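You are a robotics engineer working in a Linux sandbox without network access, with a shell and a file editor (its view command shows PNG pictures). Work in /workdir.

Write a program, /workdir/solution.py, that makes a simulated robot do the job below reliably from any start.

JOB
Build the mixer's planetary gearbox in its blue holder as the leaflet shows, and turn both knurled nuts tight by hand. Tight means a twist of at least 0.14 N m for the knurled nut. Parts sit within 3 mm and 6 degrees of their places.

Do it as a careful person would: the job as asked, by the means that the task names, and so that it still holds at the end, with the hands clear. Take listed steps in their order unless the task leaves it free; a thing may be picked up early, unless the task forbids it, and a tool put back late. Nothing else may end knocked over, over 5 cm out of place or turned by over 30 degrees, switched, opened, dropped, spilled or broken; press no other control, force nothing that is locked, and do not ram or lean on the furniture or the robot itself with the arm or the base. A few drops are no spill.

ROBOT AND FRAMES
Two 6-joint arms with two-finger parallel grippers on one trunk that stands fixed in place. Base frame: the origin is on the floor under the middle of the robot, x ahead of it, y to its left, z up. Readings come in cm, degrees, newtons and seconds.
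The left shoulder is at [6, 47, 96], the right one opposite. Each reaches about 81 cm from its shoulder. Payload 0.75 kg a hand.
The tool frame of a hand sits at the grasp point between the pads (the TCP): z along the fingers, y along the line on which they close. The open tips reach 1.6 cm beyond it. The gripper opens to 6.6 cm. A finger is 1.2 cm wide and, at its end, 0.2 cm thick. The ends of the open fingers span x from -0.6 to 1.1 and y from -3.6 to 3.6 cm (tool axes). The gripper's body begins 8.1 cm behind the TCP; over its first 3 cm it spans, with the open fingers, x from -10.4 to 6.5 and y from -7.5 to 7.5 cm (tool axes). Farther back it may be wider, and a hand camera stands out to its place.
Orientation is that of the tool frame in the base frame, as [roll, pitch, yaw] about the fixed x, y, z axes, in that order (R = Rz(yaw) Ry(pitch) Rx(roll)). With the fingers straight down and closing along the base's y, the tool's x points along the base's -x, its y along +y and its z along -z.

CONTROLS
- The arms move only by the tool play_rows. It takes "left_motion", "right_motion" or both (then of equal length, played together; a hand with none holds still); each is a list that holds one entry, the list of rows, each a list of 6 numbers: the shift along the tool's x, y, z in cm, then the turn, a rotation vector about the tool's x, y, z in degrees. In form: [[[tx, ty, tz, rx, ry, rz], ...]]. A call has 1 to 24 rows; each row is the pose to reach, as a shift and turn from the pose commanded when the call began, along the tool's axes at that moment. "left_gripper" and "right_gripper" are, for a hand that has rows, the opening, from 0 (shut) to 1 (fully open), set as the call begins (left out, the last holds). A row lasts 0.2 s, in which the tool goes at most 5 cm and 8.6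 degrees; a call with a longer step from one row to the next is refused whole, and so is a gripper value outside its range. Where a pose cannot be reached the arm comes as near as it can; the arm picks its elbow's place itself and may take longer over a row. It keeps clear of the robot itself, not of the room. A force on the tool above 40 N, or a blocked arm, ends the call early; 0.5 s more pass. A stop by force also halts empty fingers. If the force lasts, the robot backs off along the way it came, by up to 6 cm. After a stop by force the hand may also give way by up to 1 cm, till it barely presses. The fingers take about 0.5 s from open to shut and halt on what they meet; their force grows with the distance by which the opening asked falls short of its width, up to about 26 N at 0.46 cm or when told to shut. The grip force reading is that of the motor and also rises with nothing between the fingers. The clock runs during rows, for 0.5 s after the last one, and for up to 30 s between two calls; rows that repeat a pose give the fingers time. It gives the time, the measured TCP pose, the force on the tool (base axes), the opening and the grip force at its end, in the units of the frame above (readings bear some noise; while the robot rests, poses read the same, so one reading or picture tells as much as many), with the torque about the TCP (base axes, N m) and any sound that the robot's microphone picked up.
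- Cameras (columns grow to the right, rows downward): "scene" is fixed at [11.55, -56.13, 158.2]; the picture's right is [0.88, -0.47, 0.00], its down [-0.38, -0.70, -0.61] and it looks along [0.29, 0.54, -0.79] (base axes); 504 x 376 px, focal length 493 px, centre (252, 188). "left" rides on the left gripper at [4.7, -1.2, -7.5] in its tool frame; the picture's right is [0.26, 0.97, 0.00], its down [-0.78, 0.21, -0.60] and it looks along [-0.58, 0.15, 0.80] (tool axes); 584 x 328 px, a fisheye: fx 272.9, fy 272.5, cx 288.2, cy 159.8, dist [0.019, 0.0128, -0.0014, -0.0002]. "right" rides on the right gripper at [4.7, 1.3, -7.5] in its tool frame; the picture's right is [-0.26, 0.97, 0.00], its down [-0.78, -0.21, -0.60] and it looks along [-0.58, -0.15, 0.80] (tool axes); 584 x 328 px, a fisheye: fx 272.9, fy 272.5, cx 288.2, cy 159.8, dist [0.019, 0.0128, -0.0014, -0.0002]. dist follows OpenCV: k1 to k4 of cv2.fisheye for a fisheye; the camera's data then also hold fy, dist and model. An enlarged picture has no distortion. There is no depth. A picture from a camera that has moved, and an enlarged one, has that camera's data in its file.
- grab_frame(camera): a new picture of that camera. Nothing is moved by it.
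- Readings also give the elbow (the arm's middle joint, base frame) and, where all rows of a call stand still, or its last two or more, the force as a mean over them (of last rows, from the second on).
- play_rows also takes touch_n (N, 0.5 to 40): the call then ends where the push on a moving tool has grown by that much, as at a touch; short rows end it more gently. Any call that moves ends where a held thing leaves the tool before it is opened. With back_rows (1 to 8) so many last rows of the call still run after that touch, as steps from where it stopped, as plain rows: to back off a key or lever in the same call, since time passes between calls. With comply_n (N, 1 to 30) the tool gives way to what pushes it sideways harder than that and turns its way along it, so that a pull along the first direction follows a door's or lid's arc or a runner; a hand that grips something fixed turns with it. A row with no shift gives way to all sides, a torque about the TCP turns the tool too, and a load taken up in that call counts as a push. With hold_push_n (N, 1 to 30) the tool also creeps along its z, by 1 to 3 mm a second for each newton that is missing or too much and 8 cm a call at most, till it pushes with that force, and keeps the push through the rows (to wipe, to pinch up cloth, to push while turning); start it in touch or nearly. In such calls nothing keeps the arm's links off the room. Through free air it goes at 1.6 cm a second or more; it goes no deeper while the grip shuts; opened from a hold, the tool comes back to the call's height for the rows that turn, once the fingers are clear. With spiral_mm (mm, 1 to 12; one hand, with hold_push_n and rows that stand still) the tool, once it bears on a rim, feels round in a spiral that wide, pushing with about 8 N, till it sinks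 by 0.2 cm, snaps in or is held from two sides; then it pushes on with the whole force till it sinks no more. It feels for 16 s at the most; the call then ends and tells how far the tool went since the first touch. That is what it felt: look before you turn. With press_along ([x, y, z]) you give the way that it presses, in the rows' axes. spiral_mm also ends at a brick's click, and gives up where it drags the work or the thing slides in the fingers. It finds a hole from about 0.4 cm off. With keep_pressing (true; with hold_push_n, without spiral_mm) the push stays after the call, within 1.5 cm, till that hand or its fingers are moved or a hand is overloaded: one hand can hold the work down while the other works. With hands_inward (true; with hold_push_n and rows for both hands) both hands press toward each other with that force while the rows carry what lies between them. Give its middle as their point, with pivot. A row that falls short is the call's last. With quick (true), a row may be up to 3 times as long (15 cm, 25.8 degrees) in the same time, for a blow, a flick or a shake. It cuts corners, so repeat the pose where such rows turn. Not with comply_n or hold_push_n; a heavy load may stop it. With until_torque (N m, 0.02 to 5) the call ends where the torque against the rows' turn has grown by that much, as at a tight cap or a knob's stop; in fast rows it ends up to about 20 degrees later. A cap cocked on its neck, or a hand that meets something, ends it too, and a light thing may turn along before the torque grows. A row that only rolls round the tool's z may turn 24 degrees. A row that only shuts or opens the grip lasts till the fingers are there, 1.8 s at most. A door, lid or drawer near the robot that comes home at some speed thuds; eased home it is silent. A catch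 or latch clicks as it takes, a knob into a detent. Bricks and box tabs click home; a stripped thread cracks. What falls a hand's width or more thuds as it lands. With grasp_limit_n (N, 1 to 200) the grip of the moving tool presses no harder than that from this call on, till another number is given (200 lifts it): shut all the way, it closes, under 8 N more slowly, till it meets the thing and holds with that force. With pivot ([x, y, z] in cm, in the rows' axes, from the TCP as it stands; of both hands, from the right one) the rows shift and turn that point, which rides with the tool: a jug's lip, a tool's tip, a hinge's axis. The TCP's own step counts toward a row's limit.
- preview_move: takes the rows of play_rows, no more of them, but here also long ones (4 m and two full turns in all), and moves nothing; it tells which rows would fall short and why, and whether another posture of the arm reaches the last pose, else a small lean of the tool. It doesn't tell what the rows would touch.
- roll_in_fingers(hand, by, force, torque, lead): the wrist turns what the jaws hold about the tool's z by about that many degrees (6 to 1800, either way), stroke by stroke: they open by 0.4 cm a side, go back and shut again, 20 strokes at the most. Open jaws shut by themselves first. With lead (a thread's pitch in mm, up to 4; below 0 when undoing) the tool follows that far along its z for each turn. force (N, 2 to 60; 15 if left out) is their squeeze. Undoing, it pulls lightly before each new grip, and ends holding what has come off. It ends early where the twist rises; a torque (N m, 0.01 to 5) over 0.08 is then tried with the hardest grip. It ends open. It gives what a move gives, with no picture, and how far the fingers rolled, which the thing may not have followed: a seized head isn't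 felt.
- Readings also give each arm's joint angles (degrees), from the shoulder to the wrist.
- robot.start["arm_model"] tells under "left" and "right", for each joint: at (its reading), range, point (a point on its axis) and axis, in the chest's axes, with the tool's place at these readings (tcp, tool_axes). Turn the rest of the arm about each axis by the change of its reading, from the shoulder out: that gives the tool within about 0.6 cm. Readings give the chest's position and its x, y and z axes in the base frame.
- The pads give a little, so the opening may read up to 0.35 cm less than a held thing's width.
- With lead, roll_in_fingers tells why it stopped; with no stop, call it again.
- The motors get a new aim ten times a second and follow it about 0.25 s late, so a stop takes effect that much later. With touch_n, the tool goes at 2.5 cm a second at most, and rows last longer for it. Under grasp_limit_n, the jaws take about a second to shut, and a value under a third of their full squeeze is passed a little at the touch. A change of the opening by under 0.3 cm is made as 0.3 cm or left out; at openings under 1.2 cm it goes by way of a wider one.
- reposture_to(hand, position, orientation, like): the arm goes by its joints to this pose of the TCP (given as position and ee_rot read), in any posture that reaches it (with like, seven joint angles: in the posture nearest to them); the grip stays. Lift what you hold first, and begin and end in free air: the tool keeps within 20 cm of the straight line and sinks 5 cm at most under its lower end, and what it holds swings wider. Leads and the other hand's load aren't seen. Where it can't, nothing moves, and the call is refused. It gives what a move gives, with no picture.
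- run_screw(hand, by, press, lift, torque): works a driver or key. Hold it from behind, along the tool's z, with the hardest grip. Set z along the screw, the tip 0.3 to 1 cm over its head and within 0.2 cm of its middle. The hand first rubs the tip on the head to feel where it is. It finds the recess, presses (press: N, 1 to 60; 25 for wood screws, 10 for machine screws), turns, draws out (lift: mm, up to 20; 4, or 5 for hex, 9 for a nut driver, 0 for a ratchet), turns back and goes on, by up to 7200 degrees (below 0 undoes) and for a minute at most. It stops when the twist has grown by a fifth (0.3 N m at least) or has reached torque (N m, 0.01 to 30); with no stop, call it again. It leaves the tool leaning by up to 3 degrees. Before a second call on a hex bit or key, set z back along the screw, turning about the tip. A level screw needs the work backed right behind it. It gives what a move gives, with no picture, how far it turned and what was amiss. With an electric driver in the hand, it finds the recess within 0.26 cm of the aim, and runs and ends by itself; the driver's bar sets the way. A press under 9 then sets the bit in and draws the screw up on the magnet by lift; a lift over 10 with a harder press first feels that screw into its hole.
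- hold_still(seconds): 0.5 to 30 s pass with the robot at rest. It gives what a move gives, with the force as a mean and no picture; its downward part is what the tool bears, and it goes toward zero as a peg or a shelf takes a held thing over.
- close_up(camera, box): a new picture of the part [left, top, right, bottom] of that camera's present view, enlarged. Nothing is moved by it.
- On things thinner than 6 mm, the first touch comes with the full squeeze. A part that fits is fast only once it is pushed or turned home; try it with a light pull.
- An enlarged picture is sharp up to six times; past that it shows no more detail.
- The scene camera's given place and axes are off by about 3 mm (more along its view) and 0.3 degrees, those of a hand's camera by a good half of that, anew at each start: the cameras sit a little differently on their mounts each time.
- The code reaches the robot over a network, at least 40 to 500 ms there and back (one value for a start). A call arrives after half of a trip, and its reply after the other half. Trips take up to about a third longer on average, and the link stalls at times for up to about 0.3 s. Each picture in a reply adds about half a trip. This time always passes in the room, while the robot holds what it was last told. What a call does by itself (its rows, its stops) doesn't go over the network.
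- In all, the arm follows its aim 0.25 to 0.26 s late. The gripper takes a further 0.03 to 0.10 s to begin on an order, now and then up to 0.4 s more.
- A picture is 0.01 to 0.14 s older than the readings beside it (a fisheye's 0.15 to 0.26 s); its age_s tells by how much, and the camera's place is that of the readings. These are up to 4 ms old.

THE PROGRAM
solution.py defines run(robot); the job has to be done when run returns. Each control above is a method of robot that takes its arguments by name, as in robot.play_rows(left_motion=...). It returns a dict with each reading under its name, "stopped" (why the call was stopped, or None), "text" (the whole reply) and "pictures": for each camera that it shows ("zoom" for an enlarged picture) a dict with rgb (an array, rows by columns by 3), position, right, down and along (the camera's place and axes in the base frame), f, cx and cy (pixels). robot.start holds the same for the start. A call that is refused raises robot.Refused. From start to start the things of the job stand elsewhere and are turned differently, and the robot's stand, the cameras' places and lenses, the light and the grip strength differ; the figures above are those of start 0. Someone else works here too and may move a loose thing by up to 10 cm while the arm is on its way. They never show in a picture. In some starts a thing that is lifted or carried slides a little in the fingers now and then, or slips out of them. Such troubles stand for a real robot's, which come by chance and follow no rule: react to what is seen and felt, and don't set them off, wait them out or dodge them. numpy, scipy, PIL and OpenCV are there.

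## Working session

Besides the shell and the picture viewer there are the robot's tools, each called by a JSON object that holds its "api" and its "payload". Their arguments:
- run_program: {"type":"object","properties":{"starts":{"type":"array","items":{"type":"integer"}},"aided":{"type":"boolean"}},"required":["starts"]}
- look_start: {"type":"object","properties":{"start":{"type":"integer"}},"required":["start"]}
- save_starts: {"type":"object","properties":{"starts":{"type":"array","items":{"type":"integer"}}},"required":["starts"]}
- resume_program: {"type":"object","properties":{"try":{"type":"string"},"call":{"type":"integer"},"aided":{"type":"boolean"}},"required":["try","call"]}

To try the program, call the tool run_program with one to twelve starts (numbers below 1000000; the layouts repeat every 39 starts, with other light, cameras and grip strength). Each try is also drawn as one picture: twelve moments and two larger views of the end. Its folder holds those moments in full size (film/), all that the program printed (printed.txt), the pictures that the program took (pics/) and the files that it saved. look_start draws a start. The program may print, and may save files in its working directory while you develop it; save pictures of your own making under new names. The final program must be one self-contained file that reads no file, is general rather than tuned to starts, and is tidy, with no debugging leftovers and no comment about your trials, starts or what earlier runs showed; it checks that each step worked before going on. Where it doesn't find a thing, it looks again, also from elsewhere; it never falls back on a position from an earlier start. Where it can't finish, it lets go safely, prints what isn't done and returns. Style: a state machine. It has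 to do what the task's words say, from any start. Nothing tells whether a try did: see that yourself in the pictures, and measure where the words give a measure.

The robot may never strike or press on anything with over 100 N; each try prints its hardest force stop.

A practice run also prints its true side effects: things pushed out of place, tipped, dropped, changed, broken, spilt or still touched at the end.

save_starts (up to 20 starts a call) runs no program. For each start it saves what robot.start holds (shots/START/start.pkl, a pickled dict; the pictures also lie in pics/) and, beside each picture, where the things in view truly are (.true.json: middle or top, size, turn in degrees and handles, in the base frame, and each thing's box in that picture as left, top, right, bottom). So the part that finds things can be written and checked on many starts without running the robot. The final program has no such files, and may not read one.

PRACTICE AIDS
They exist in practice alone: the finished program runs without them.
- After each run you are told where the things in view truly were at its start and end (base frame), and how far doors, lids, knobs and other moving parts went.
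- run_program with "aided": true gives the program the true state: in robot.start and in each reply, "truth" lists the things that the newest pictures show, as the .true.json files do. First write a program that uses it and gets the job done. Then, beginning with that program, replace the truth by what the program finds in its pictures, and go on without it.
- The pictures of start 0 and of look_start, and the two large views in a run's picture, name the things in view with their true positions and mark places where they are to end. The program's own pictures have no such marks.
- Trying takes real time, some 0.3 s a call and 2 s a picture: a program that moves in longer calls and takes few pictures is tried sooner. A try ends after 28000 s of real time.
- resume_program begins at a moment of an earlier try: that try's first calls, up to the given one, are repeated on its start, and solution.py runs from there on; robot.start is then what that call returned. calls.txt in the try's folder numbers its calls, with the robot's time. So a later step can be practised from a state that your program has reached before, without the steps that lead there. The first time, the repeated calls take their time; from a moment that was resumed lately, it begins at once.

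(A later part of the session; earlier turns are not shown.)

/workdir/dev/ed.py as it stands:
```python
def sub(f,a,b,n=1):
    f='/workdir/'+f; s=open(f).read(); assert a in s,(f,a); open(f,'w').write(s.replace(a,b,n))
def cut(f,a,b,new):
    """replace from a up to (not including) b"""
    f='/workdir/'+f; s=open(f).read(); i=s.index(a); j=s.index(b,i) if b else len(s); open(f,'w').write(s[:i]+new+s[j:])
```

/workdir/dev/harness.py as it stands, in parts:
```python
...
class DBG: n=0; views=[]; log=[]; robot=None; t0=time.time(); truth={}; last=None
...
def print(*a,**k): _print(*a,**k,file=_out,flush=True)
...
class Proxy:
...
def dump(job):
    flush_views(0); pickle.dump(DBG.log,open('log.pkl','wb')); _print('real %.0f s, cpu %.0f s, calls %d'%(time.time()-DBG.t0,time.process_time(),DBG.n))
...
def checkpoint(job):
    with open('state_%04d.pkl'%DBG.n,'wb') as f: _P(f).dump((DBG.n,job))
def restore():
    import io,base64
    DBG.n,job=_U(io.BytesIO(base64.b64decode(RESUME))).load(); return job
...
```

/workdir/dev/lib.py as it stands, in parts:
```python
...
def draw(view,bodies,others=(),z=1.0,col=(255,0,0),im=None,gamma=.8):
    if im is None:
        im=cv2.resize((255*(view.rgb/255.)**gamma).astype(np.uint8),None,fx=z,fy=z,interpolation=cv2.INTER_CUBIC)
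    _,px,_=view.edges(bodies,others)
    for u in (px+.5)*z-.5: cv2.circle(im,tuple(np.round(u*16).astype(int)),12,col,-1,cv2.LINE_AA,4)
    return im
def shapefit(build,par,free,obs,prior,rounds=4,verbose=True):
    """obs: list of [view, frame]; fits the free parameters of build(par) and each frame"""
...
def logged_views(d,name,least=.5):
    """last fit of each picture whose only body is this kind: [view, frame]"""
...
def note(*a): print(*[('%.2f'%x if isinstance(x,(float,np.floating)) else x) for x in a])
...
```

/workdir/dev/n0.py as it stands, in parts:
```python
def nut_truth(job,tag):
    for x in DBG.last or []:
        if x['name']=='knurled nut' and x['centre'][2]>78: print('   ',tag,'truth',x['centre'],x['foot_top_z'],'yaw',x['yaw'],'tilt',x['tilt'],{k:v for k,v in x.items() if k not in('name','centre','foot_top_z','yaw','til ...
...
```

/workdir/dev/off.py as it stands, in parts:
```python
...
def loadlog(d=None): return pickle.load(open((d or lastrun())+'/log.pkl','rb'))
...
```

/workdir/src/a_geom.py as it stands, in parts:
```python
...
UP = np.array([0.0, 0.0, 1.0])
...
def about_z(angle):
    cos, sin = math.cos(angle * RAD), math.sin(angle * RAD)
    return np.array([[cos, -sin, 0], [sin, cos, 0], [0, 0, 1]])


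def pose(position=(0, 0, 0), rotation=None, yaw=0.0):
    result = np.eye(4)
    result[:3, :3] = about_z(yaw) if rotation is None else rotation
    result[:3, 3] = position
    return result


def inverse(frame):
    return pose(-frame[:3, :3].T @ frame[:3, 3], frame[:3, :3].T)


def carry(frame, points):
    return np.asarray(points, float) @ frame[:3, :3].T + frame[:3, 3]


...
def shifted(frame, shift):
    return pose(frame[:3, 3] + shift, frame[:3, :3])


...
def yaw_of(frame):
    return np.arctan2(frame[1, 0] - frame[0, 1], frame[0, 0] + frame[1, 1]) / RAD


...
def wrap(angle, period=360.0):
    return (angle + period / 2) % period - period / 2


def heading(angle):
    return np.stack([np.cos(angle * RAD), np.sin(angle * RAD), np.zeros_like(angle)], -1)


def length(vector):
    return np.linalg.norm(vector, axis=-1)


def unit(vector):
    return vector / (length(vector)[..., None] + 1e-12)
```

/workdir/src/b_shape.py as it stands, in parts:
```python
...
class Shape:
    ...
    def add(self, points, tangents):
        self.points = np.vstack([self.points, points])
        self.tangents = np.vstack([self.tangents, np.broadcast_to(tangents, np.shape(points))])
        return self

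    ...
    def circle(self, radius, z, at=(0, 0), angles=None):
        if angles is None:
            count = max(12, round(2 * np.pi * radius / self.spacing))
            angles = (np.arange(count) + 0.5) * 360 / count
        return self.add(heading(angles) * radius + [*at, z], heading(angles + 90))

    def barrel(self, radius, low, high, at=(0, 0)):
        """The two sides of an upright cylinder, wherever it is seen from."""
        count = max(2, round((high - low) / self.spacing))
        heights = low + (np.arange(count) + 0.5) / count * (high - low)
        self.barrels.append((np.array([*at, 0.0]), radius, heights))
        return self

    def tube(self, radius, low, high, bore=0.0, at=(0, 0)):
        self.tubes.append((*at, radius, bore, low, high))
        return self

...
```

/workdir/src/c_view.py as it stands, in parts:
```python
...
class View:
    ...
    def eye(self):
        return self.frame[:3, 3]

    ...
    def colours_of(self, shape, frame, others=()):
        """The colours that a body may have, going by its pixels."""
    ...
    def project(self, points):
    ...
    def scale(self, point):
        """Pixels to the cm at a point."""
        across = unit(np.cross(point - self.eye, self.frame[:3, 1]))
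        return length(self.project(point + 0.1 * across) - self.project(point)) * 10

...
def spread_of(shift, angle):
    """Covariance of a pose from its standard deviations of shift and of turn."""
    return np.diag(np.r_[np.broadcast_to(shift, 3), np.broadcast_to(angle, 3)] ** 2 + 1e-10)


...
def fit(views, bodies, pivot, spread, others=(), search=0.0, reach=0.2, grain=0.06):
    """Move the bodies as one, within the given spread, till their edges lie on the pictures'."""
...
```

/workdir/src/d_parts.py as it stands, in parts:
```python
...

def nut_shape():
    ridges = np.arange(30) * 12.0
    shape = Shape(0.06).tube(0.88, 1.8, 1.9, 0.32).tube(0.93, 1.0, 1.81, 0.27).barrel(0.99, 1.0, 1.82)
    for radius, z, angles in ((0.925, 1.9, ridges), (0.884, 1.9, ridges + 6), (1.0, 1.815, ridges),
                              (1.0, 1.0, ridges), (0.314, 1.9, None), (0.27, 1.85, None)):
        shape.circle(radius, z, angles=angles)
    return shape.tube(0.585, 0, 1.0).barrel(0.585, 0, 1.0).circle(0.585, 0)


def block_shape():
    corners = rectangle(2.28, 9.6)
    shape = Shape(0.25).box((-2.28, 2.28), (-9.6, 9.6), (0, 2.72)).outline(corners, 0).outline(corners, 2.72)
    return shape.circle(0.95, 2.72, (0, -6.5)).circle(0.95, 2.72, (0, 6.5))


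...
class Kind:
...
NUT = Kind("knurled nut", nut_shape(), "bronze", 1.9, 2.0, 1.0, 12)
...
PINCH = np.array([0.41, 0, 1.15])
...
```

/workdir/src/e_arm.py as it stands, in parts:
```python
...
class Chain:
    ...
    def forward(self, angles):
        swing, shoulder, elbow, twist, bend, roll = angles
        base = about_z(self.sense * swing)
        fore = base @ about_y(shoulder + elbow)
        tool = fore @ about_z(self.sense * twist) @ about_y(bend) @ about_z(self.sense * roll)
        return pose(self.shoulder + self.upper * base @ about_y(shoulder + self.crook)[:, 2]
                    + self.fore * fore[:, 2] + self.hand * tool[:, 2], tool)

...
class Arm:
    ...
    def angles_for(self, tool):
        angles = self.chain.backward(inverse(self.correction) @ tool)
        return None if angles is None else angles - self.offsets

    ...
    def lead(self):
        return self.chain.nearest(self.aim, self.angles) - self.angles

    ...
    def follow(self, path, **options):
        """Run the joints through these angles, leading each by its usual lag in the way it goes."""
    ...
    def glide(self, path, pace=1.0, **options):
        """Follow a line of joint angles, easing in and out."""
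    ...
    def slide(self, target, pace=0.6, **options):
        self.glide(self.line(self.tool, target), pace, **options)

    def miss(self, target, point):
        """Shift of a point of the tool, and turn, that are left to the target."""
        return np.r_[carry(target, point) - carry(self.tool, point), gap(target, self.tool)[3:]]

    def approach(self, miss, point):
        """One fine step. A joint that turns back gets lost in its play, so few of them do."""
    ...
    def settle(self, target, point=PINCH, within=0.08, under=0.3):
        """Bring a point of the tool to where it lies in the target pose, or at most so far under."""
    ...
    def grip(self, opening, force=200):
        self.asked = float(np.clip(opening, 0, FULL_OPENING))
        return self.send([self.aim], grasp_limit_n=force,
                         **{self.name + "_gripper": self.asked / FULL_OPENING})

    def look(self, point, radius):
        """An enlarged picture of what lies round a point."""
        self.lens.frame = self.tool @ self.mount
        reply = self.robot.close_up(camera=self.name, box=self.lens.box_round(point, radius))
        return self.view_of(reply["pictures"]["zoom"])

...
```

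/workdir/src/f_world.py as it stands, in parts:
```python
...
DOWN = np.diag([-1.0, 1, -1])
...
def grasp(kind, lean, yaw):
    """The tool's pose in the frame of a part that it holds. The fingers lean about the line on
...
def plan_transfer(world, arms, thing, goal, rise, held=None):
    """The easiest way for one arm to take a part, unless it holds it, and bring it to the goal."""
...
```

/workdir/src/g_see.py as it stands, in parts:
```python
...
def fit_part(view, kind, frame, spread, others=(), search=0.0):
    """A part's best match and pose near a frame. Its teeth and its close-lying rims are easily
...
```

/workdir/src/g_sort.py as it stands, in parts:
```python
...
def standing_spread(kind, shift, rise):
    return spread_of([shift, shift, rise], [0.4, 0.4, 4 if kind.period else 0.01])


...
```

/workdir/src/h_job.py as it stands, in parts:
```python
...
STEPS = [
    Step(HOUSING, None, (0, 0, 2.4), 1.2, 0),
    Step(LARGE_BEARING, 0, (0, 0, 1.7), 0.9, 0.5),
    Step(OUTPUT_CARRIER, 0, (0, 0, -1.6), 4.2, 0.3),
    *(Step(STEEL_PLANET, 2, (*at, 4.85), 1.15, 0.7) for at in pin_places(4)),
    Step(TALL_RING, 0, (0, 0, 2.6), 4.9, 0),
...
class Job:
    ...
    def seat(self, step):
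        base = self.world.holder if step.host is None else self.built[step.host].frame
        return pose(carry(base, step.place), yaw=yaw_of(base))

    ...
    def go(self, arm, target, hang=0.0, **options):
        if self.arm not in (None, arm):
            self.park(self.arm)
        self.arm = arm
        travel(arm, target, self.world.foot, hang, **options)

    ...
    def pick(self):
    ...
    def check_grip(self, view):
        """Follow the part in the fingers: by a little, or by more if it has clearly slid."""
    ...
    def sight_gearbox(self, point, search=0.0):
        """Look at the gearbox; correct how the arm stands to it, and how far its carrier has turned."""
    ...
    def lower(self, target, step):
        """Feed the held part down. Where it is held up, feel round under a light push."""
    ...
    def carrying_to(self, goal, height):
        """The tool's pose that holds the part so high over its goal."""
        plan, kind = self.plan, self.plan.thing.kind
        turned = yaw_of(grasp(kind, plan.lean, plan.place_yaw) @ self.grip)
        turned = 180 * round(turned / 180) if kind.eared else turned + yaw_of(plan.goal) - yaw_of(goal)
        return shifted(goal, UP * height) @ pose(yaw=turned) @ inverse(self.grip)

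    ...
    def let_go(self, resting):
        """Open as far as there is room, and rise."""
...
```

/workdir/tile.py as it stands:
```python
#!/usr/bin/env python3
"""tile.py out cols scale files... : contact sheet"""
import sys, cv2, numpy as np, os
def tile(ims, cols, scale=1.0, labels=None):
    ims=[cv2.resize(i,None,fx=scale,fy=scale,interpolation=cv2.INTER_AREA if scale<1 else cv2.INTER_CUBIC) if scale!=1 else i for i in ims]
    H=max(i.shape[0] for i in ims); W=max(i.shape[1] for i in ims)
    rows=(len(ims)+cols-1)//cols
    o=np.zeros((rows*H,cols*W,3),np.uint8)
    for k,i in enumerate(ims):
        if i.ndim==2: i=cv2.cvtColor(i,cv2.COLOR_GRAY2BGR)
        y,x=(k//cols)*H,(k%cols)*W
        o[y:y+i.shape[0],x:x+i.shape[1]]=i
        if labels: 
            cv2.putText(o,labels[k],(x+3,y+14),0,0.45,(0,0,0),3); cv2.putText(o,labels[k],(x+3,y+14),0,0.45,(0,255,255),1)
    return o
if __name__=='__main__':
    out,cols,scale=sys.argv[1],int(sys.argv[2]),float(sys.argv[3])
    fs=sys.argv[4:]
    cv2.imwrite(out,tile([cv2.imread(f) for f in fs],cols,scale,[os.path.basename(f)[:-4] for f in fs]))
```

{"api": "resume_program", "payload": {"try": "030_start1", "call": 1120, "aided": true}}

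```text
start 1: the program ran to its end; ended at 1802 s after 86 calls; force stops 0; side effects: none; picture: runs/031_start1/film.png
truly, at the start (base frame, cm): gearbox housing middle [35.1, 2.9, 77.8], turned -102.0 degrees; large ball bearing middle [44.6, 24.8, 74.4], turned -134.0 degrees; output carrier middle [37.1, -40.6, 77.0], turned 153.0 degrees; black planet carrier middle [48.2, -28.5, 77.3], turned -90.0 degrees; motor pinion middle [51.2, -4.5, 75.9], turned 167.0 degrees; steel planet gear middle [29.9, -7.4, 74.6], turned -117.0 degrees; steel planet gear middle [36.7, -24.3, 74.6], turned 77.0 degrees; steel planet gear middle [39.8, -32.7, 74.6], turned -87.0 degrees; steel planet gear middle [26.6, -16.4, 74.6], turned -68.0 degrees; bronze planet gear middle [36.6, -7.6, 74.5], turned 61.0 degrees; bronze planet gear middle [34.7, -11.9, 74.5], turned -2.0 degrees; bronze planet gear middle [43.7, -13.8, 74.5], turned 20.0 degrees; tall black ring gear middle [32.6, 23.1, 75.0], turned -164.0 degrees; short bronze ring gear middle [40.2, 13.6, 74.7], turned -173.0 degrees; gearbox end cover middle [53.7, 24.8, 74.8], turned 125.0 degrees; small ball bearing middle [58.0, -35.4, 74.4], turned 52.0 degrees
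truly, at the end (base frame, cm): gearbox housing middle [45.1, -4.6, 80.2], turned -92.0 degrees; motor pinion middle [45.1, -4.6, 83.3], turned -64.0 degrees; tall black ring gear middle [45.1, -4.5, 80.0], turned -93.0 degrees; short bronze ring gear middle [45.1, -4.5, 81.7], turned 87.0 degrees; gearbox end cover middle [45.1, -4.6, 83.2], turned 87.0 degrees; small ball bearing middle [45.1, -4.6, 83.7], turned 132.0 degrees; knurled nut middle [47.6, -14.9, 74.9], turned -88.0 degrees; knurled nut middle [45.2, -1.2, 84.2], turned 44.0 degrees; mixer gearbox leaflet middle [64.5, -3.5, 87.3], turned -89.0 degrees; black end plate middle [33.1, -53.0, 74.6], turned -90.0 degrees; shaft rack middle [48.2, -27.6, 75.3], turned -90.0 degrees; motor cylinder middle [42.1, -52.5, 76.0], turned -90.0 degrees; bronze end plate middle [50.9, -52.5, 74.6], turned -90.0 degrees
real 759 s, cpu 2 s, calls 1206
```

```bash
cd /workdir; grep -v '!!' runs/031_start1/notes.txt | cut -c1-330 
```

```text
1121: gearbox 0.63 1129 [ 0.02 -0.    0.02 -0.04  0.01 -0.28]
1124: stroke 0 [ 0.06  0.1  -0.04] 1.89 at 65.12 [-0.17 -0.07 -0.06] T -0.07 0.10 None
     truth [45.2, -1.1, 84.2] [83.3, 85.2] yaw -116.0 tilt 0 {}
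      cover [45.1, -4.5, 83.3] 89.0 0
1130: stroke 1 [-0.02  0.1  -0.11] 1.85 at 65.08 [-0.08 -0.   -0.14] T -0.09 0.16 None
     truth [45.2, -1.1, 84.2] [83.2, 85.1] yaw 124.0 tilt 0 {}
      cover [45.1, -4.5, 83.2] 89.0 0
1136: stroke 2 [ 0.03  0.07 -0.08] 1.85 at 66.23 [-0.22 -0.08 -0.13] T -0.05 0.22 None
     truth [45.2, -1.1, 84.2] [83.2, 85.1] yaw 55.0 tilt 0 {}
      cover [45.1, -4.5, 83.2] 87.0 0
1142: stroke 3 [ 0.04  0.14 -0.12] 1.85 at 65.93 [-0.19 -0.01 -0.11] T 0.02 0.23 None
     truth [45.3, -1.1, 84.2] [83.2, 85.1] yaw 53.0 tilt 0 {}
      cover [45.1, -4.5, 83.2] 87.0 0
1148: stroke 4 [-0.    0.07 -0.05] 1.85 at 65.77 [-0.22 -0.11 -0.09] T -0.10 0.18 None
     truth [45.3, -1.1, 84.2] [83.2, 85.1] yaw 51.0 tilt 0 {}
      cover [45.1, -4.5, 83.2] 87.0 0
1154: stroke 5 [0.1  0.09 0.02] 1.85 at 65.80 [-0.25 -0.26 -0.04] T -0.11 0.21 None
     truth [45.2, -1.1, 84.2] [83.2, 85.1] yaw 50.0 tilt 0 {}
      cover [45.1, -4.5, 83.3] 87.0 0
1160: stroke 6 [-0.05  0.02 -0.  ] 1.85 at 65.42 [-0.19 -0.06 -0.02] T -0.05 0.18 None
     truth [45.2, -1.1, 84.2] [83.2, 85.1] yaw 48.0 tilt 0 {}
      cover [45.1, -4.5, 83.2] 87.0 0
1166: stroke 7 [0.08 0.05 0.03] 1.85 at 65.98 [-0.3  -0.3  -0.03] T -0.18 0.23 None
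     truth [45.2, -1.1, 84.2] [83.2, 85.1] yaw 46.0 tilt 0 {}
      cover [45.1, -4.5, 83.2] 87.0 0
1172: stroke 8 [0.04 0.04 0.04] 1.89 at 183.60 [0.16 0.02 0.05] T -0.11 -0.10 stopped in row 4 (left hand): the torque grew by the amount asked; the commanded pose is now the measured one
     truth [45.1, -1.1, 84.2] [83.2, 85.1] yaw 48.0 tilt 0 {}
      cover [45.1, -4.5, 83.2] 89.0 0
1177: gearbox 0.67 1056 [-0.13  0.05  0.08 -0.12 -0.6   1.04]
1177: heading -38.85
1180: tight 0.15 1.85 at 116.14 [-0.17 -0.2  -0.1 ] T 0.07 0.18 None
     truth [45.2, -1.1, 84.2] [83.2, 85.1] yaw 46.0 tilt 0 {}
      cover [45.1, -4.5, 83.2] 87.0 0
     truth [45.2, -1.1, 84.2] [83.2, 85.1] yaw 46.0 tilt 0 {}
      cover [45.1, -4.5, 83.2] 87.0 0
1187: tight 0.20 1.85 at 116.15 [-0.16 -0.17 -0.09] T 0.00 0.13 None
     truth [45.2, -1.1, 84.2] [83.2, 85.1] yaw 45.0 tilt 0 {}
      cover [45.1, -4.5, 83.2] 87.0 0
     truth [45.2, -1.1, 84.2] [83.2, 85.1] yaw 45.0 tilt 0 {}
      cover [45.1, -4.5, 83.2] 87.0 0
1193: tight 0.30 1.85 at 116.09 [-0.16 -0.18  0.01] T -0.12 0.09 None
     truth [45.2, -1.1, 84.2] [83.2, 85.1] yaw 44.0 tilt 0 {}
      cover [45.1, -4.5, 83.3] 87.0 0
     truth [45.2, -1.1, 84.2] [83.2, 85.1] yaw 44.0 tilt 0 {}
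      cover [45.1, -4.5, 83.2] 87.0 0
1200: tight 5 1.85 at 115.88 [-0.21 -0.08 -0.04] T 0.00 0.13 None
     truth [45.3, -1.2, 84.2] [83.2, 85.1] yaw 44.0 tilt 0 {}
      cover [45.1, -4.6, 83.2] 87.0 0
     truth [45.2, -1.2, 84.2] [83.2, 85.1] yaw 44.0 tilt 0 {}
      cover [45.1, -4.6, 83.2] 87.0 0
     truth [45.2, -1.2, 84.2] [83.2, 85.1] yaw 44.0 tilt 0 {}
      cover [45.1, -4.6, 83.2] 87.0 0
```

```bash
cd /workdir; python3 - <<'E'
exec(open('/workdir/dev/lib.py').read())
L=loadlog('runs/031_start1')
R={l['n']:l for l in L if 'name' in l}
for l in L:
    if 'drive' in l and l['n']>8 and R[l['drive']]['r']['left_opening']<2.5:
        r=R[l['drive']]['r']; print(l['drive'],l['n'],l['lead'],r['left_wrist_force'],r['left_wrist_torque'],r['left_finger_force'],r['time_s'])
L=loadlog('runs/030_start1')
R={l['n']:l for l in L if 'name' in l}
for l in L:
    if 'drive' in l and l['n']>8 and R[l['drive']]['r']['left_opening']<2.5 and l['drive']>1100:
        r=R[l['drive']]['r']; print(l['drive'],l['n'],l['lead'],r['left_wrist_force'],r['left_wrist_torque'],r['left_finger_force'])
print(l.keys())
E
ls runs/031_start1/state*
```

```text
1124 23 [ 0.11  0.15  0.14  0.29 -0.1  -0.24] [-9.1, 9.2, 0.3] [-0.16, -0.18, 0.1] 28.3 1627.2
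1130 23 [ 0.07  0.32 -0.11 -0.02  0.05 -0.08] [-9.1, 9.4, 1.2] [-0.09, -0.13, 0.16] 28.1 1643.5
1136 23 [ 0.19  0.3  -0.04 -0.    0.14 -1.17] [-9.8, 8.9, -0.7] [-0.13, -0.01, 0.22] 28.1 1660.1
1142 23 [ 0.05  0.15  0.26  0.2   0.04 -1.19] [-10.2, 9.4, -0.1] [-0.05, -0.17, 0.23] 28.4 1675.4
1148 23 [ 0.15  0.03  0.57  0.26 -0.31 -1.09] [-10.0, 8.3, -0.4] [-0.19, -0.16, 0.18] 27.7 1691.3
1154 23 [ 0.24  0.69 -0.76  0.32  0.53 -0.58] [-8.3, 6.9, 1.0] [-0.09, -0.23, 0.21] 28.2 1708.2
1160 23 [ 0.11 -0.03  0.66  0.29 -0.35 -0.75] [-8.6, 7.3, 0.6] [-0.11, -0.25, 0.18] 28.1 1724.8
1166 23 [ 0.37  0.18  0.21  0.28 -0.27 -1.11] [-8.9, 8.9, 0.6] [-0.06, -0.19, 0.23] 28.2 1741.5
1172 23 [0. 0. 0. 0. 0. 0.] [-5.8, 9.6, -3.3] [-0.15, -0.13, -0.1] 28.2 1750.8
1180 17 [ 0.07  0.64 -0.48  0.8   0.38 -1.83] [-6.2, 8.2, 1.6] [-0.11, -0.08, 0.18] 27.9 1762.9
1187 18 [ 0.04  0.71 -0.59  0.86  0.63 -1.95] [-2.8, 2.7, -0.2] [-0.07, 0.01, 0.13] 28.2 1774.6
1193 18 [-0.03  0.56 -0.33  1.47  0.23 -2.44] [-6.1, 5.1, 0.8] [-0.2, -0.07, 0.09] 27.8 1785.0
1200 18 [ 0.04  0.53 -0.3   1.    0.44 -1.96] [-7.2, 7.5, 0.7] [-0.12, -0.14, 0.13] 28.1 1795.3
1102 23 [ 0.01  0.6  -0.82  0.28  0.59 -0.34] [-8.9, 8.3, 1.3] [-0.07, -0.16, 0.07] 8.7
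1107 23 [ 0.05 -0.24  0.82  0.28 -0.71 -0.39] [-9.5, 8.7, -0.6] [-0.07, -0.23, 0.11] 7.9
1113 23 [ 0.03  0.24 -0.35  0.29  0.31 -0.17] [-8.8, 8.1, -0.2] [-0.11, -0.16, 0.14] 8.9
1118 23 [ 0.1   0.49 -0.66  0.15  0.58 -0.36] [-7.7, 9.1, -0.2] [-0.11, -0.14, 0.12] 8.4
1125 23 [ 0.    0.52 -0.45  0.36  0.2  -0.4 ] [-9.0, 8.0, 0.9] [-0.07, -0.18, 0.09] 7.9
1129 23 [-0.04 -0.02  0.46  0.21 -0.26 -0.51] [-11.8, 10.1, 2.0] [-0.1, -0.2, 0.07] 8.6
1133 23 [ 0.3   0.1   0.19  0.31 -0.41 -0.29] [-10.5, 10.6, 0.3] [-0.12, -0.13, 0.08] 8.3
1137 23 [-0.01  0.15  0.19  0.33  0.03 -0.51] [-9.1, 8.2, 0.0] [-0.16, -0.14, 0.14] 7.7
1162 24 [-0.01 -0.28  0.96  0.23 -0.65 -0.64] [-8.8, 8.9, 0.4] [-0.16, -0.16, 0.19] 8.4
1167 23 [-0.13  0.17  0.24  0.12 -0.05 -0.18] [-9.3, 7.8, -0.2] [-0.19, -0.14, 0.15] 8.2
1171 23 [ 0.01  0.6  -0.7   0.13  0.43 -0.65] [-8.9, 8.7, -0.5] [-0.16, -0.07, 0.14] 8.5
1175 23 [-0.1  -0.32  1.08  0.26 -0.68 -1.07] [-9.7, 9.1, -0.5] [-0.1, -0.13, 0.17] 8.5
1194 23 [0. 0. 0. 0. 0. 0.] [-1.6, 1.2, 2.5] [-0.12, -0.1, 0.0] 2.1
dict_keys(['drive', 'arm', 'q0', 'lead0', 'aim', 'q', 'lead', 'lag', 'play', 'force', 'n'])
runs/031_start1/state_1175.pkl
```

```bash
cd /workdir; cat > dev/n4.py <<'E'
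def run(robot):
    DBG.robot=robot=Proxy(robot); job=restore()
    try:
        world=job.world; arm=job.arm; arm.slide(shifted(arm.tool,UP*5),.3)
        step=job.step; seat=job.seat(step); arm=job.arms[1]; arm.correction=np.eye(4)
        thing=[t for t in world.things if t.kind is NUT and not t.fitted][0]
        job.plan=plan_transfer(world,[arm],thing,shifted(seat,UP*.6),3); job.plan.step=step
        job.pick()
        target=lambda h: job.carrying_to(job.seat(step),h)
        def truth():
            arm.look(seat[:3,3]+UP*2,1); nut_truth(job,''); 
            for x in DBG.last:
                if x['name']=='gearbox end cover': print('      cover',x['centre'],x['yaw'],x['tilt'])
        def watch(search=0.):
            job.check_grip(job.sight_gearbox(seat[:3,3]+UP*.8,search)); miss=arm.miss(target(0),job.grip[:3,3]); note('seen',miss)
        arm.correction=np.eye(4); job.go(arm,target(2.6),1.4); watch(1.)
        arm.settle(target(1.4),job.grip[:3,3],.12); watch()
        job.lower(target,step); watch(); truth()
        job.let_go(shifted(seat,UP*.62)); thing.fitted=True; job.built.append(thing); truth()
        tool=lambda h: pose(seat[:3,3]+UP*(h+1.6),about_z(0)@DOWN)
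        job.go(arm,tool(4)); job.sight_gearbox(seat[:3,3]+UP,1.); arm.grip(3.2); arm.slide(tool(1.9),.3); job.sight_gearbox(seat[:3,3]+UP)
        arm.settle(tool(1.45),np.array([0,0,1.]),.1,.1); truth(); checkpoint(job)
        for k in range(4):
            r=robot.roll_in_fingers(hand='right',by=1500,lead=0.8,torque=0.2 if k<3 else .4); arm.note(r); arm.aim=arm.chain.forward(arm.angles)
            note({a:b for a,b in r.items() if not a.startswith(('left','chest','text','pict','truth'))}); truth()
    except Exception: traceback.print_exc()
    finally: dump(job)
E
R=030_start1:1120 ./mk harness n0 n4
```

```text
(no output)
```

{"api": "resume_program", "payload": {"try": "030_start1", "call": 1120, "aided": true}}

```text
start 1: the program ran to its end; ended at 1648 s after 18 calls; force stops 0; side effects: gb nut is still touched; picture: runs/032_start1/film.png
truly, at the start (base frame, cm): gearbox housing middle [35.1, 2.9, 77.8], turned -102.0 degrees; large ball bearing middle [44.6, 24.8, 74.4], turned -134.0 degrees; output carrier middle [37.1, -40.6, 77.0], turned 153.0 degrees; black planet carrier middle [48.2, -28.5, 77.3], turned -90.0 degrees; motor pinion middle [51.2, -4.5, 75.9], turned 167.0 degrees; steel planet gear middle [29.9, -7.4, 74.6], turned -117.0 degrees; steel planet gear middle [36.7, -24.3, 74.6], turned 77.0 degrees; steel planet gear middle [39.8, -32.7, 74.6], turned -87.0 degrees; steel planet gear middle [26.6, -16.4, 74.6], turned -68.0 degrees; bronze planet gear middle [36.6, -7.6, 74.5], turned 61.0 degrees; bronze planet gear middle [34.7, -11.9, 74.5], turned -2.0 degrees; bronze planet gear middle [43.7, -13.8, 74.5], turned 20.0 degrees; tall black ring gear middle [32.6, 23.1, 75.0], turned -164.0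 degrees; short bronze ring gear middle [40.2, 13.6, 74.7], turned -173.0 degrees; gearbox end cover middle [53.7, 24.8, 74.8], turned 125.0 degrees; small ball bearing middle [58.0, -35.4, 74.4], turned 52.0 degrees
truly, at the end (base frame, cm): gearbox housing middle [45.1, -4.5, 80.2], turned -91.0 degrees; motor pinion middle [45.1, -4.4, 83.3], turned -63.0 degrees; tall black ring gear middle [45.2, -4.4, 80.0], turned -91.0 degrees; short bronze ring gear middle [45.2, -4.4, 81.7], turned 89.0 degrees; gearbox end cover middle [45.1, -4.4, 83.3], turned 89.0 degrees; small ball bearing middle [45.1, -4.4, 83.7], turned 134.0 degrees; knurled nut middle [47.4, -15.0, 79.8], turned -88.0 degrees; knurled nut middle [45.2, -1.1, 84.3], turned 4.0 degrees; shaft rack middle [48.2, -27.6, 75.3], turned -90.0 degrees; mixer gearbox leaflet middle [64.5, -3.5, 87.3], turned -89.0 degrees; hammer nose barrel middle [36.6, 55.0, 80.4], turned -90.0 degrees; orange ring middle [25.6, 43.5, 74.7], turned -90.0 degrees; cracked buffer ring middle [36.6, 43.5, 74.7], turned -90.0 degrees; yellow scrap tray middle [47.1, 43.0, 75.5], turned -90.0 degrees; bronze end plate middle [50.9, -52.5, 74.6], turned -90.0 degrees; motor cylinder middle [42.1, -52.5, 76.0], turned -90.0 degrees
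Traceback (most recent call last):
  File "solution.py", line 1959, in run
    job.pick()
    ~~~~~~~~^^
  File "solution.py", line 1672, in pick
    self.check_grip(arm.look(carry(arm.tool @ self.grip, UP * kind.height / 2), kind.size * 0.55 + 0.6))
    ~~~~~~~~~~~~~~~^^^^^^^^^^^^^^^^^^^^^^^^^^^^^^^^^^^^^^^^^^^^^^^^^^^^^^^^^^^^^^^^^^^^^^^^^^^^^^^^^^^^^
  File "solution.py", line 1684, in check_grip
    raise Trouble(f"the {kind.name} is not in the fingers")
<run_path>.Trouble: the knurled nut is not in the fingers
real 19 s, cpu 2 s, calls 1138
```

```bash
cd /workdir; cut -c1-700 runs/032_start1/notes.txt | tail -42
```

```text
1121: == knurled nut right -10 240 0 0.26
1126: locate knurled nut 0.62 [-0.27  0.01 -0.02  0.1  -0.1   8.  ]
1129: locate knurled nut 0.49 [-0.02  0.01  0.06  0.03  0.06  0.  ]
1135: opening 1.85 [-0.08 -0.05 -0.01 -0.09  0.06  0.21]
1138: grip 0.38 [-0.02 -0.05  0.02  0.07 -0.   -0.13]
```

```bash
cd /workdir; python3 - <<'E'
exec(open('/workdir/dev/lib.py').read())
from tile import tile
ims=[]
for d,ns in (('runs/032_start1',(1129,1138)),('runs/029_start1',(984,))):
  for vv,TT in logged_views(d,'NUT',.3):
    if vv.n in ns:
        im=draw(vv,[(NUT.shape,TT)],z=1.5); c=(vv.project(carry(TT,UP*1.5))*1.5).astype(int); h=int(2.2*vv.scale(TT[:3,3]+UP*1.9))
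        ims.append(cv2.resize(im[max(0,c[1]-h):c[1]+h,max(0,c[0]-h):c[0]+h,::-1],(520,520),interpolation=cv2.INTER_CUBIC))
cv2.imwrite('v/a.png',tile(ims,3))
E
```

```text
(no output)
```

View /workdir/v/a.png

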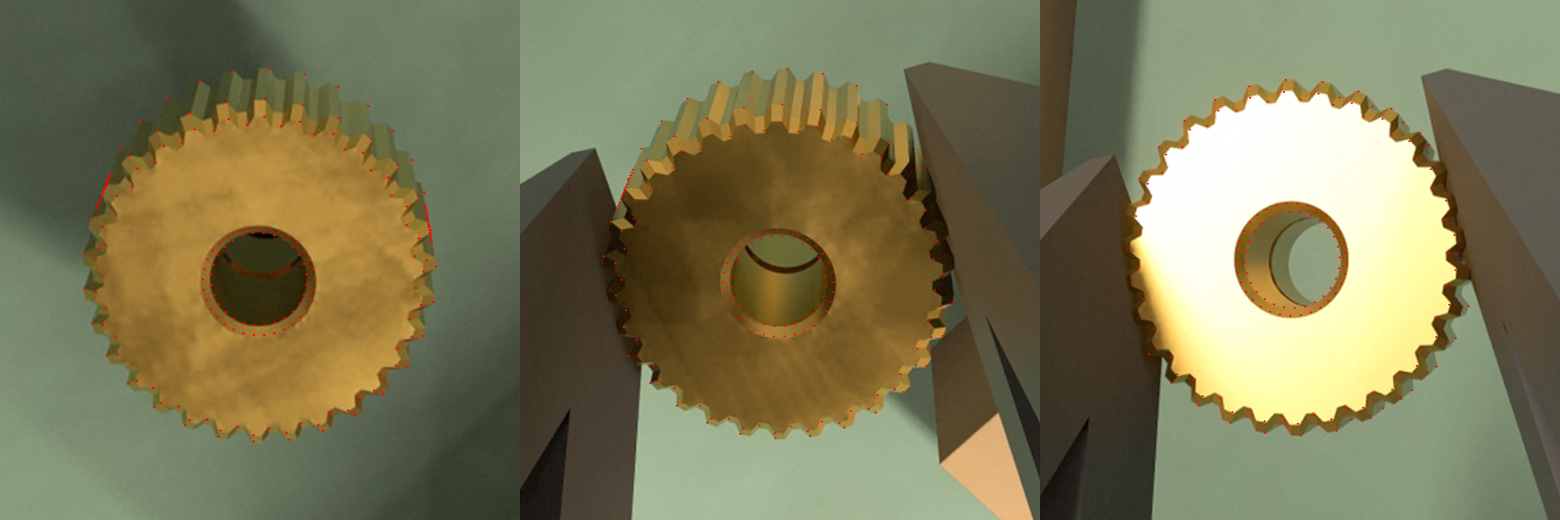

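```bash
cd /workdir; cat > /tmp/nutfit.py <<'E'
exec(open('/workdir/dev/lib.py').read())
from tile import tile
def ridges(s,r,w,z,sl=0.8):
    a=np.arange(30)*12.
    for way in (-1,1): s.add(heading(a)*r+heading(a+90)*way*w+UP*z,unit(heading(a)-heading(a+90)*way*sl))
    return s
def build(p,sl=.8):
    s=Shape(0.05).tube(0.88,1.8,1.9,0.32).tube(0.93,1.0,1.81,0.25).barrel(0.99,1.0,1.82).tube(.585,0,1).barrel(.585,0,1).circle(.585,0)
    ridges(s,p['r1'],p['w1'],1.9,sl); ridges(s,p['r2'],p['w2'],p['zc'],sl); s.circle(1.,1.,angles=np.arange(30)*12.)
    return s.circle(p['b1'],1.9).circle(p['b2'],p['zb'])
par=dict(r1=.9,w1=.05,r2=.965,w2=.05,zc=1.82,b1=.315,b2=.255,zb=1.83)
obs=[]
for d in ['runs/029_start1','runs/032_start1','runs/030_start1','runs/026_start7','runs/026_start2','runs/026_start8']:
    for vv,TT in logged_views(d,'NUT',.3):
        c=vv.project(carry(TT,UP)); 
        if (vv.colours_of(NUT.shape,TT)!=['bronze'] or vv.scale(TT[:3,3])<45 or length(c-vv.size/2)>150): continue
        k=Kind('n',build(par),'bronze',1.9,2,.85,12)
        m,T=fit_part(vv,k,TT,standing_spread(k,.2,.3))
        if m>.4: obs.append([vv,T])
print(len(obs))
for _ in range(2): par=shapefit(build,par,[k for k in par if k!='r2'],obs,spread_of([.2,.2,.3],[.5,.5,2]),rounds=3)
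for sl in (.5,.8,1.1,1.5): print(sl,' '.join('%.2f'%fit([v],[(build(par,sl),T)],T[:3,3],spread_of(.1,.5),reach=.06).match for v,T in obs))
print(' '.join('%4d'%v.scale(T[:3,3]) for v,T in obs))
print([round(float(T[2,3]-74),2) for v,T in obs])
E
python3 /tmp/nutfit.py
```

```text
29
r1=0.902 w1=0.040 w2=0.047 zc=1.831 b1=0.321 b2=0.276 zb=1.841 match 0.71
r1=0.914 w1=0.030 w2=0.046 zc=1.833 b1=0.321 b2=0.276 zb=1.840 match 0.69
0.5 0.68 0.74 0.71 0.50 0.49 0.66 0.71 0.64 0.62 0.58 0.60 0.63 0.60 0.61 0.65 0.61 0.61 0.61 0.64 0.64 0.59 0.59 0.65 0.68 0.59 0.44 0.60 0.44 0.60
0.8 0.79 0.84 0.82 0.56 0.54 0.71 0.72 0.68 0.63 0.60 0.63 0.65 0.63 0.64 0.68 0.69 0.69 0.70 0.73 0.72 0.66 0.66 0.69 0.73 0.64 0.52 0.66 0.53 0.66
1.1 0.83 0.85 0.82 0.58 0.55 0.72 0.69 0.66 0.65 0.60 0.64 0.65 0.64 0.66 0.69 0.74 0.72 0.74 0.77 0.78 0.69 0.72 0.74 0.74 0.68 0.58 0.69 0.60 0.70
1.5 0.80 0.78 0.76 0.56 0.55 0.67 0.62 0.62 0.64 0.60 0.65 0.65 0.65 0.66 0.68 0.74 0.71 0.74 0.78 0.79 0.65 0.74 0.75 0.74 0.69 0.61 0.70 0.63 0.69
  74  119  138   50   46   71  118  140   97  101   99  100   99  100  101   47   49   48   52   49   46   47   53   50   50   51   50   51   46
[0.16, 0.11, 5.28, 11.39, 10.62, 0.05, 0.13, 4.9, 9.82, 9.73, 9.57, 9.46, 9.36, 9.26, 9.24, 0.22, 0.2, 0.19, 0.08, 0.14, 0.14, 0.23, 0.13, 0.11, 0.14, 0.47, 0.1, 0.45, -0.01]
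```

```bash
cd /workdir; python3 - <<'E'
exec(open('/workdir/dev/ed.py').read())
cut('src/d_parts.py','def nut_shape','def block_shape','''def nut_shape():
    ridges = np.arange(30) * 12.0
    shape = Shape(0.05).tube(0.87, 1.8, 1.9, 0.32).tube(0.92, 1.0, 1.81, 0.26).barrel(0.99, 1.0, 1.82)
    for (radius, half, z), way in itertools.product(((0.9, 0.033, 1.9), (0.953, 0.046, 1.83)), (-1, 1)):
        out, side = heading(ridges), heading(ridges + 90) * way
        shape.add(out * radius + side * half + UP * z, unit(out - 1.1 * side))
    shape.circle(0.99, 1.0, angles=ridges).circle(0.317, 1.9).circle(0.272, 1.84)
    return shape.tube(0.585, 0, 1.0).barrel(0.585, 0, 1.0).circle(0.585, 0)


''')
E
R=030_start1:1120 ./mk harness n0 n4
```

```text
(no output)
```

{"api": "resume_program", "payload": {"try": "030_start1", "call": 1120, "aided": true}}

```text
start 1: the program ran to its end; ended at 1843 s after 114 calls; force stops 0; side effects: gb nut is still touched; picture: runs/033_start1/film.png
truly, at the start (base frame, cm): gearbox housing middle [35.1, 2.9, 77.8], turned -102.0 degrees; large ball bearing middle [44.6, 24.8, 74.4], turned -134.0 degrees; output carrier middle [37.1, -40.6, 77.0], turned 153.0 degrees; black planet carrier middle [48.2, -28.5, 77.3], turned -90.0 degrees; motor pinion middle [51.2, -4.5, 75.9], turned 167.0 degrees; steel planet gear middle [29.9, -7.4, 74.6], turned -117.0 degrees; steel planet gear middle [36.7, -24.3, 74.6], turned 77.0 degrees; steel planet gear middle [39.8, -32.7, 74.6], turned -87.0 degrees; steel planet gear middle [26.6, -16.4, 74.6], turned -68.0 degrees; bronze planet gear middle [36.6, -7.6, 74.5], turned 61.0 degrees; bronze planet gear middle [34.7, -11.9, 74.5], turned -2.0 degrees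; bronze planet gear middle [43.7, -13.8, 74.5], turned 20.0 degrees; tall black ring gear middle [32.6, 23.1, 75.0], turned -164.0 degrees; short bronze ring gear middle [40.2, 13.6, 74.7], turned -173.0 degrees; gearbox end cover middle [53.7, 24.8, 74.8], turned 125.0 degrees; small ball bearing middle [58.0, -35.4, 74.4], turned 52.0 degrees
truly, at the end (base frame, cm): gearbox housing middle [45.1, -4.5, 80.2], turned -92.0 degrees; motor pinion middle [45.1, -4.5, 83.3], turned -70.0 degrees; tall black ring gear middle [45.1, -4.6, 80.0], turned -93.0 degrees; short bronze ring gear middle [45.1, -4.5, 81.7], turned 87.0 degrees; gearbox end cover middle [45.1, -4.5, 83.3], turned 87.0 degrees; small ball bearing middle [45.1, -4.5, 83.7], turned 138.0 degrees; knurled nut middle [45.0, -7.9, 84.6], turned -138.0 degrees; knurled nut middle [45.2, -1.1, 84.3], turned 3.0 degrees; mixer gearbox leaflet middle [64.5, -3.5, 87.3], turned -89.0 degrees; shaft rack middle [48.2, -27.6, 75.3], turned -90.0 degrees; hammer nose barrel middle [36.6, 55.0, 80.4], turned -90.0 degrees; orange ring middle [25.6, 43.5, 74.7], turned -90.0 degrees; cracked buffer ring middle [36.6, 43.5, 74.7], turned -90.0 degrees; yellow scrap tray middle [47.1, 43.0, 75.5], turned -90.0 degrees; hammer chuck leaflet middle [64.0, 57.0, 87.3], turned -90.0 degrees; motor cylinder middle [42.1, -52.5, 76.0], turned -90.0 degrees
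real 350 s, cpu 5 s, calls 1234
```

```bash
cd /workdir; cut -c1-800 runs/033_start1/notes.txt | tail -42
```

```text
1152: grip 0.58 [-0.01 -0.07 -0.01 -0.18 -0.16 -0.55] SLID 0.68 [ 0.03 -0.09  0.02 -1.07 -1.28 -0.31]
1156: gearbox 0.69 1090 [ 0.07  0.19  0.06 -0.51 -0.65 -1.12]
1156: grip 0.65 [-0.01 -0.   -0.01 -0.01  0.02  0.05]
1156: seen [ 0.17  0.01 -2.69 -0.39 -0.62 -1.09]
1161: gearbox 0.68 1055 [-0.    0.01 -0.04 -0.04  0.08  0.12]
1161: grip 0.61 [-0.    0.   -0.   -0.01  0.02  0.07]
1161: seen [-0.01 -0.06 -1.38  0.35 -0.94 -0.56]
1200: down 0.58/0.06/0 0.27/0.21/-1 0.12/0.24/-2 0.12/0.24/-1 0.14/0.24/-2 0.16/0.22/-0 0.16/0.23/-0 0.16/0.24/1 0.17/0.24/2 0.17/0.25/1 0.17/0.26/2 0.17/0.26/3 0.16/0.28/3 0.18/0.27/2 0.19/0.27/2 0.19/0.28/2 0.19/0.27/5 0.19/0.28/6 0.21/0.25/2 0.21/0.24/4 0.21/0.25/7 0.20/0.24/6 0.20/0.25/3 0.20/0.24/4 0.21/0.23/4 0.23/0.20/5 0.26/0.13/3 0.25/0.11/7 0.28/0.11/4 0.31/0.05/7 0.32/0.06/8 0.30/0.13/9 0.22/0.19/7 0.21/0.18/7 0.02/0.09/4 -0.10/0.12/7 -0.13/0.14/5 -0.13/0.14/6 -0.13/0.13/5 -0.22/0.09/7 left -0.02
1202: gearbox 0.71 980 [-0.04  0.15  0.19 -1.16  0.71 -0.25]
1202: grip 0.57 [-0.11  0.04  0.09  0.04  0.08 -1.55]
1202: seen [ 0.07  0.01 -0.54 -0.56 -1.21  0.77]
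     truth [45.0, -7.6, 84.8] [83.8, 85.8] yaw -151.0 tilt 2 {}
     truth [45.2, -0.8, 84.2] [83.2, 85.2] yaw 4.0 tilt 2 {}
      cover [45.1, -4.2, 83.3] 88.0 2
     truth [45.0, -7.9, 84.7] [83.7, 85.6] yaw -169.0 tilt 0 {}
     truth [45.2, -1.1, 84.3] [83.3, 85.2] yaw 4.0 tilt 0 {}
      cover [45.0, -4.5, 83.3] 89.0 0
1211: gearbox 0.71 1712 [-0.12 -0.43 -0.14  1.55 -0.16  0.6 ]
1214: gearbox 0.68 1468 [ 0.03 -0.02 -0.02  0.02 -0.06  0.03]
     truth [45.0, -7.9, 84.7] [83.7, 85.6] yaw -169.0 tilt 0 {}
     truth [45.2, -1.1, 84.3] [83.3, 85.2] yaw 4.0 tilt 0 {}
      cover [45.0, -4.5, 83.3] 89.0 0
1227: !! roll_in_fingers ['fingers rolled: 204.0', 'strokes: 6', 'stopped: the arm has no room for the strokes']
1227: {'stopped': 'the arm has no room for the strokes', 'time_s': 1794.2, 'right_position': [45.2, -8.85, 85.95], 'right_ee_rot': [-175.5, 2.1, 76.2], 'right_wrist_force': [-3.2, -2.5, 0.7], 'right_wrist_torque': [0.18, -0.08, 0.02], 'right_opening': 1.93, 'right_finger_force': 12.7, 'right_joint angles': [43.3, 49.2, 0.0, 50.8, 2.7, 84.1, 146.8], 'right_elbow': [25.42, -28.81, 111.11], 'fingers rolled': 204.0, 'strokes': 6}
     truth [45.0, -7.9, 84.6] [83.7, 85.6] yaw -11.0 tilt 0 {}
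     truth [45.2, -1.2, 84.3] [83.3, 85.2] yaw 3.0 tilt 0 {}
      cover [45.1, -4.5, 83.3] 88.0 0
1229: !! roll_in_fingers ['fingers rolled: 113.0', 'strokes: 3', 'stopped: the grip shut on nothing']
1229: {'stopped': 'the grip shut on nothing', 'time_s': 1839.0, 'right_position': [46.66, -10.16, 85.83], 'right_ee_rot': [-176.2, -1.9, 130.6], 'right_wrist_force': [0.0, -0.1, -1.4], 'right_mean force': [0.19, -0.35, -0.14], 'right_wrist_torque': [0.1, -0.09, -0.03], 'right_opening': 0.0, 'right_finger_force': 6.9, 'right_joint angles': [41.5, 49.3, 0.0, 50.8, 2.0, 83.6, 90.5], 'right_elbow': [26.0, -29.41, 111.0], 'fingers rolled': 113.0, 'strokes': 3}
     truth [45.0, -7.9, 84.6] [83.6, 85.5] yaw -138.0 tilt 0 {}
     truth [45.2, -1.1, 84.3] [83.3, 85.2] yaw 3.0 tilt 0 {}
      cover [45.1, -4.5, 83.3] 87.0 0
1231: !! roll_in_fingers ['fingers rolled: 0.0', 'strokes: 0', 'stopped: the jaws are shut, and hold nothing']
1231: {'stopped': 'the jaws are shut, and hold nothing', 'time_s': 1841.1, 'right_position': [46.66, -10.16, 85.83], 'right_ee_rot': [-176.2, -1.9, 130.6], 'right_wrist_force': [0.7, 0.0, -0.5], 'right_mean force': [-0.11, -0.21, -0.19], 'right_wrist_torque': [0.1, -0.03, -0.02], 'right_opening': 0.0, 'right_finger_force': 6.4, 'right_joint angles': [41.5, 49.3, 0.0, 50.8, 2.0, 83.6, 90.5], 'right_elbow': [26.0, -29.41, 111.0], 'fingers rolled': 0.0, 'strokes': 0}
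     truth [45.0, -7.9, 84.6] [83.6, 85.5] yaw -138.0 tilt 0 {}
     truth [45.2, -1.1, 84.3] [83.3, 85.2] yaw 3.0 tilt 0 {}
      cover [45.1, -4.5, 83.3] 87.0 0
1233: !! roll_in_fingers ['fingers rolled: 0.0', 'strokes: 0', 'stopped: the jaws are shut, and hold nothing']
1233: {'stopped': 'the jaws are shut, and hold nothing', 'time_s': 1843.3, 'right_position': [46.65, -10.17, 85.83], 'right_ee_rot': [-176.2, -1.9, 130.6], 'right_wrist_force': [0.2, -0.5, 0.3], 'right_mean force': [0.32, -0.2, -0.07], 'right_wrist_torque': [0.09, -0.05, 0.03], 'right_opening': 0.0, 'right_finger_force': 6.6, 'right_joint angles': [41.5, 49.3, 0.0, 50.8, 2.0, 83.6, 90.5], 'right_elbow': [26.0, -29.41, 111.0], 'fingers rolled': 0.0, 'strokes': 0}
     truth [45.0, -7.9, 84.6] [83.6, 85.5] yaw -138.0 tilt 0 {}
     truth [45.2, -1.1, 84.3] [83.3, 85.2] yaw 3.0 tilt 0 {}
      cover [45.1, -4.5, 83.3] 87.0 0
```

```bash
cd /workdir; cat > dev/n5.py <<'E'
def run(robot):
    DBG.robot=robot=Proxy(robot); job=restore()
    try:
        world=job.world; seat=job.seat(STEPS[16]); nut=job.built[-1]; arm=job.arm; lean,first,last=30,185,65; base=yaw_of(seat)
        tool=lambda yaw,h=0.: shifted(pose(seat[:3,3],yaw=base)@grasp(NUT,lean,yaw),UP*(h+.15))
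        def sweep(a,b,pace,h=0,**k):
            try: arm.glide([arm.angles_for(tool(y,h)) for y in np.linspace(a,b,16)[1:]],pace,**k)
            except Trouble as t: return 'STOP'
        def now(): return 125+wrap(yaw_of(arm.tool@inverse(tool(0)))-125)
        def truth(): arm.look(nut.middle+UP*.9,1); nut_truth(job,'')
        job.sight_gearbox(seat[:3,3]+UP)
        for k in range(2):
            arm.approach(arm.miss(tool(first),PINCH),PINCH)
            arm.grip(0); s=sweep(first,last,1.,until_torque=(.02,.04)[k]); y=now(); note('stroke',k,y,s)
            if s: sweep(y,last,1.)
            arm.grip(3.3); sweep(last,first,1.)
        truth()
        for opening in (3.3,0,3.3):
            arm.approach(arm.miss(tool(first),PINCH),PINCH); arm.grip(opening); out=[]
            for y in range(first,first-90,-6):
                arm.follow([arm.angles_for(tool(y-d)) for d in (3,6)]); out.append((arm.torque@arm.tool[:3,2],arm.torque[2],arm.lead[5],now()-y+6))
            for c in np.array(out).T: note(opening,c)
            if opening==0:
                truth()
                for _ in range(3): arm.note(robot.hold_still(seconds=1)); note('hold',arm.torque,arm.lead[5],now())
                truth()
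            arm.grip(3.3); sweep(first-90,first,1.)
        for limit in (.02,.04,.06):
            arm.approach(arm.miss(tool(first),PINCH),PINCH); arm.grip(0); s=sweep(first,first-40,.6,until_torque=limit); y=now(); note('limit',limit,y,s)
            arm.grip(3.3); sweep(y,first,1.)
        truth()
    except Exception: traceback.print_exc()
    finally: dump(job)
E
R=030_start1:1120 ./mk harness n0 n5
```

```text
(no output)
```

{"api": "resume_program", "payload": {"try": "030_start1", "call": 1120, "aided": true}}

```text
start 1: the program ran to its end; ended at 1754 s after 91 calls; force stops 0; side effects: none; picture: runs/034_start1/film.png
truly, at the start (base frame, cm): gearbox housing middle [35.1, 2.9, 77.8], turned -102.0 degrees; large ball bearing middle [44.6, 24.8, 74.4], turned -134.0 degrees; output carrier middle [37.1, -40.6, 77.0], turned 153.0 degrees; black planet carrier middle [48.2, -28.5, 77.3], turned -90.0 degrees; motor pinion middle [51.2, -4.5, 75.9], turned 167.0 degrees; steel planet gear middle [29.9, -7.4, 74.6], turned -117.0 degrees; steel planet gear middle [36.7, -24.3, 74.6], turned 77.0 degrees; steel planet gear middle [39.8, -32.7, 74.6], turned -87.0 degrees; steel planet gear middle [26.6, -16.4, 74.6], turned -68.0 degrees; bronze planet gear middle [36.6, -7.6, 74.5], turned 61.0 degrees; bronze planet gear middle [34.7, -11.9, 74.5], turned -2.0 degrees; bronze planet gear middle [43.7, -13.8, 74.5], turned 20.0 degrees; tall black ring gear middle [32.6, 23.1, 75.0], turned -164.0 degrees; short bronze ring gear middle [40.2, 13.6, 74.7], turned -173.0 degrees; gearbox end cover middle [53.7, 24.8, 74.8], turned 125.0 degrees; small ball bearing middle [58.0, -35.4, 74.4], turned 52.0 degrees
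truly, at the end (base frame, cm): gearbox housing middle [45.1, -4.5, 80.2], turned -92.0 degrees; motor pinion middle [45.1, -4.5, 83.3], turned -62.0 degrees; tall black ring gear middle [45.1, -4.5, 80.0], turned -93.0 degrees; short bronze ring gear middle [45.1, -4.5, 81.7], turned 87.0 degrees; gearbox end cover middle [45.1, -4.5, 83.2], turned 87.0 degrees; small ball bearing middle [45.1, -4.5, 83.7], turned 132.0 degrees; knurled nut middle [47.6, -14.9, 74.9], turned -88.0 degrees; knurled nut middle [45.2, -1.1, 84.2], turned 52.0 degrees; mixer gearbox leaflet middle [64.5, -3.5, 87.3], turned -89.0 degrees; shaft rack middle [48.2, -27.6, 75.3], turned -90.0 degrees; black end plate middle [33.1, -53.0, 74.6], turned -90.0 degrees; motor cylinder middle [42.1, -52.5, 76.0], turned -90.0 degrees; bronze end plate middle [50.9, -52.5, 74.6], turned -90.0 degrees
real 227 s, cpu 2 s, calls 1211
```

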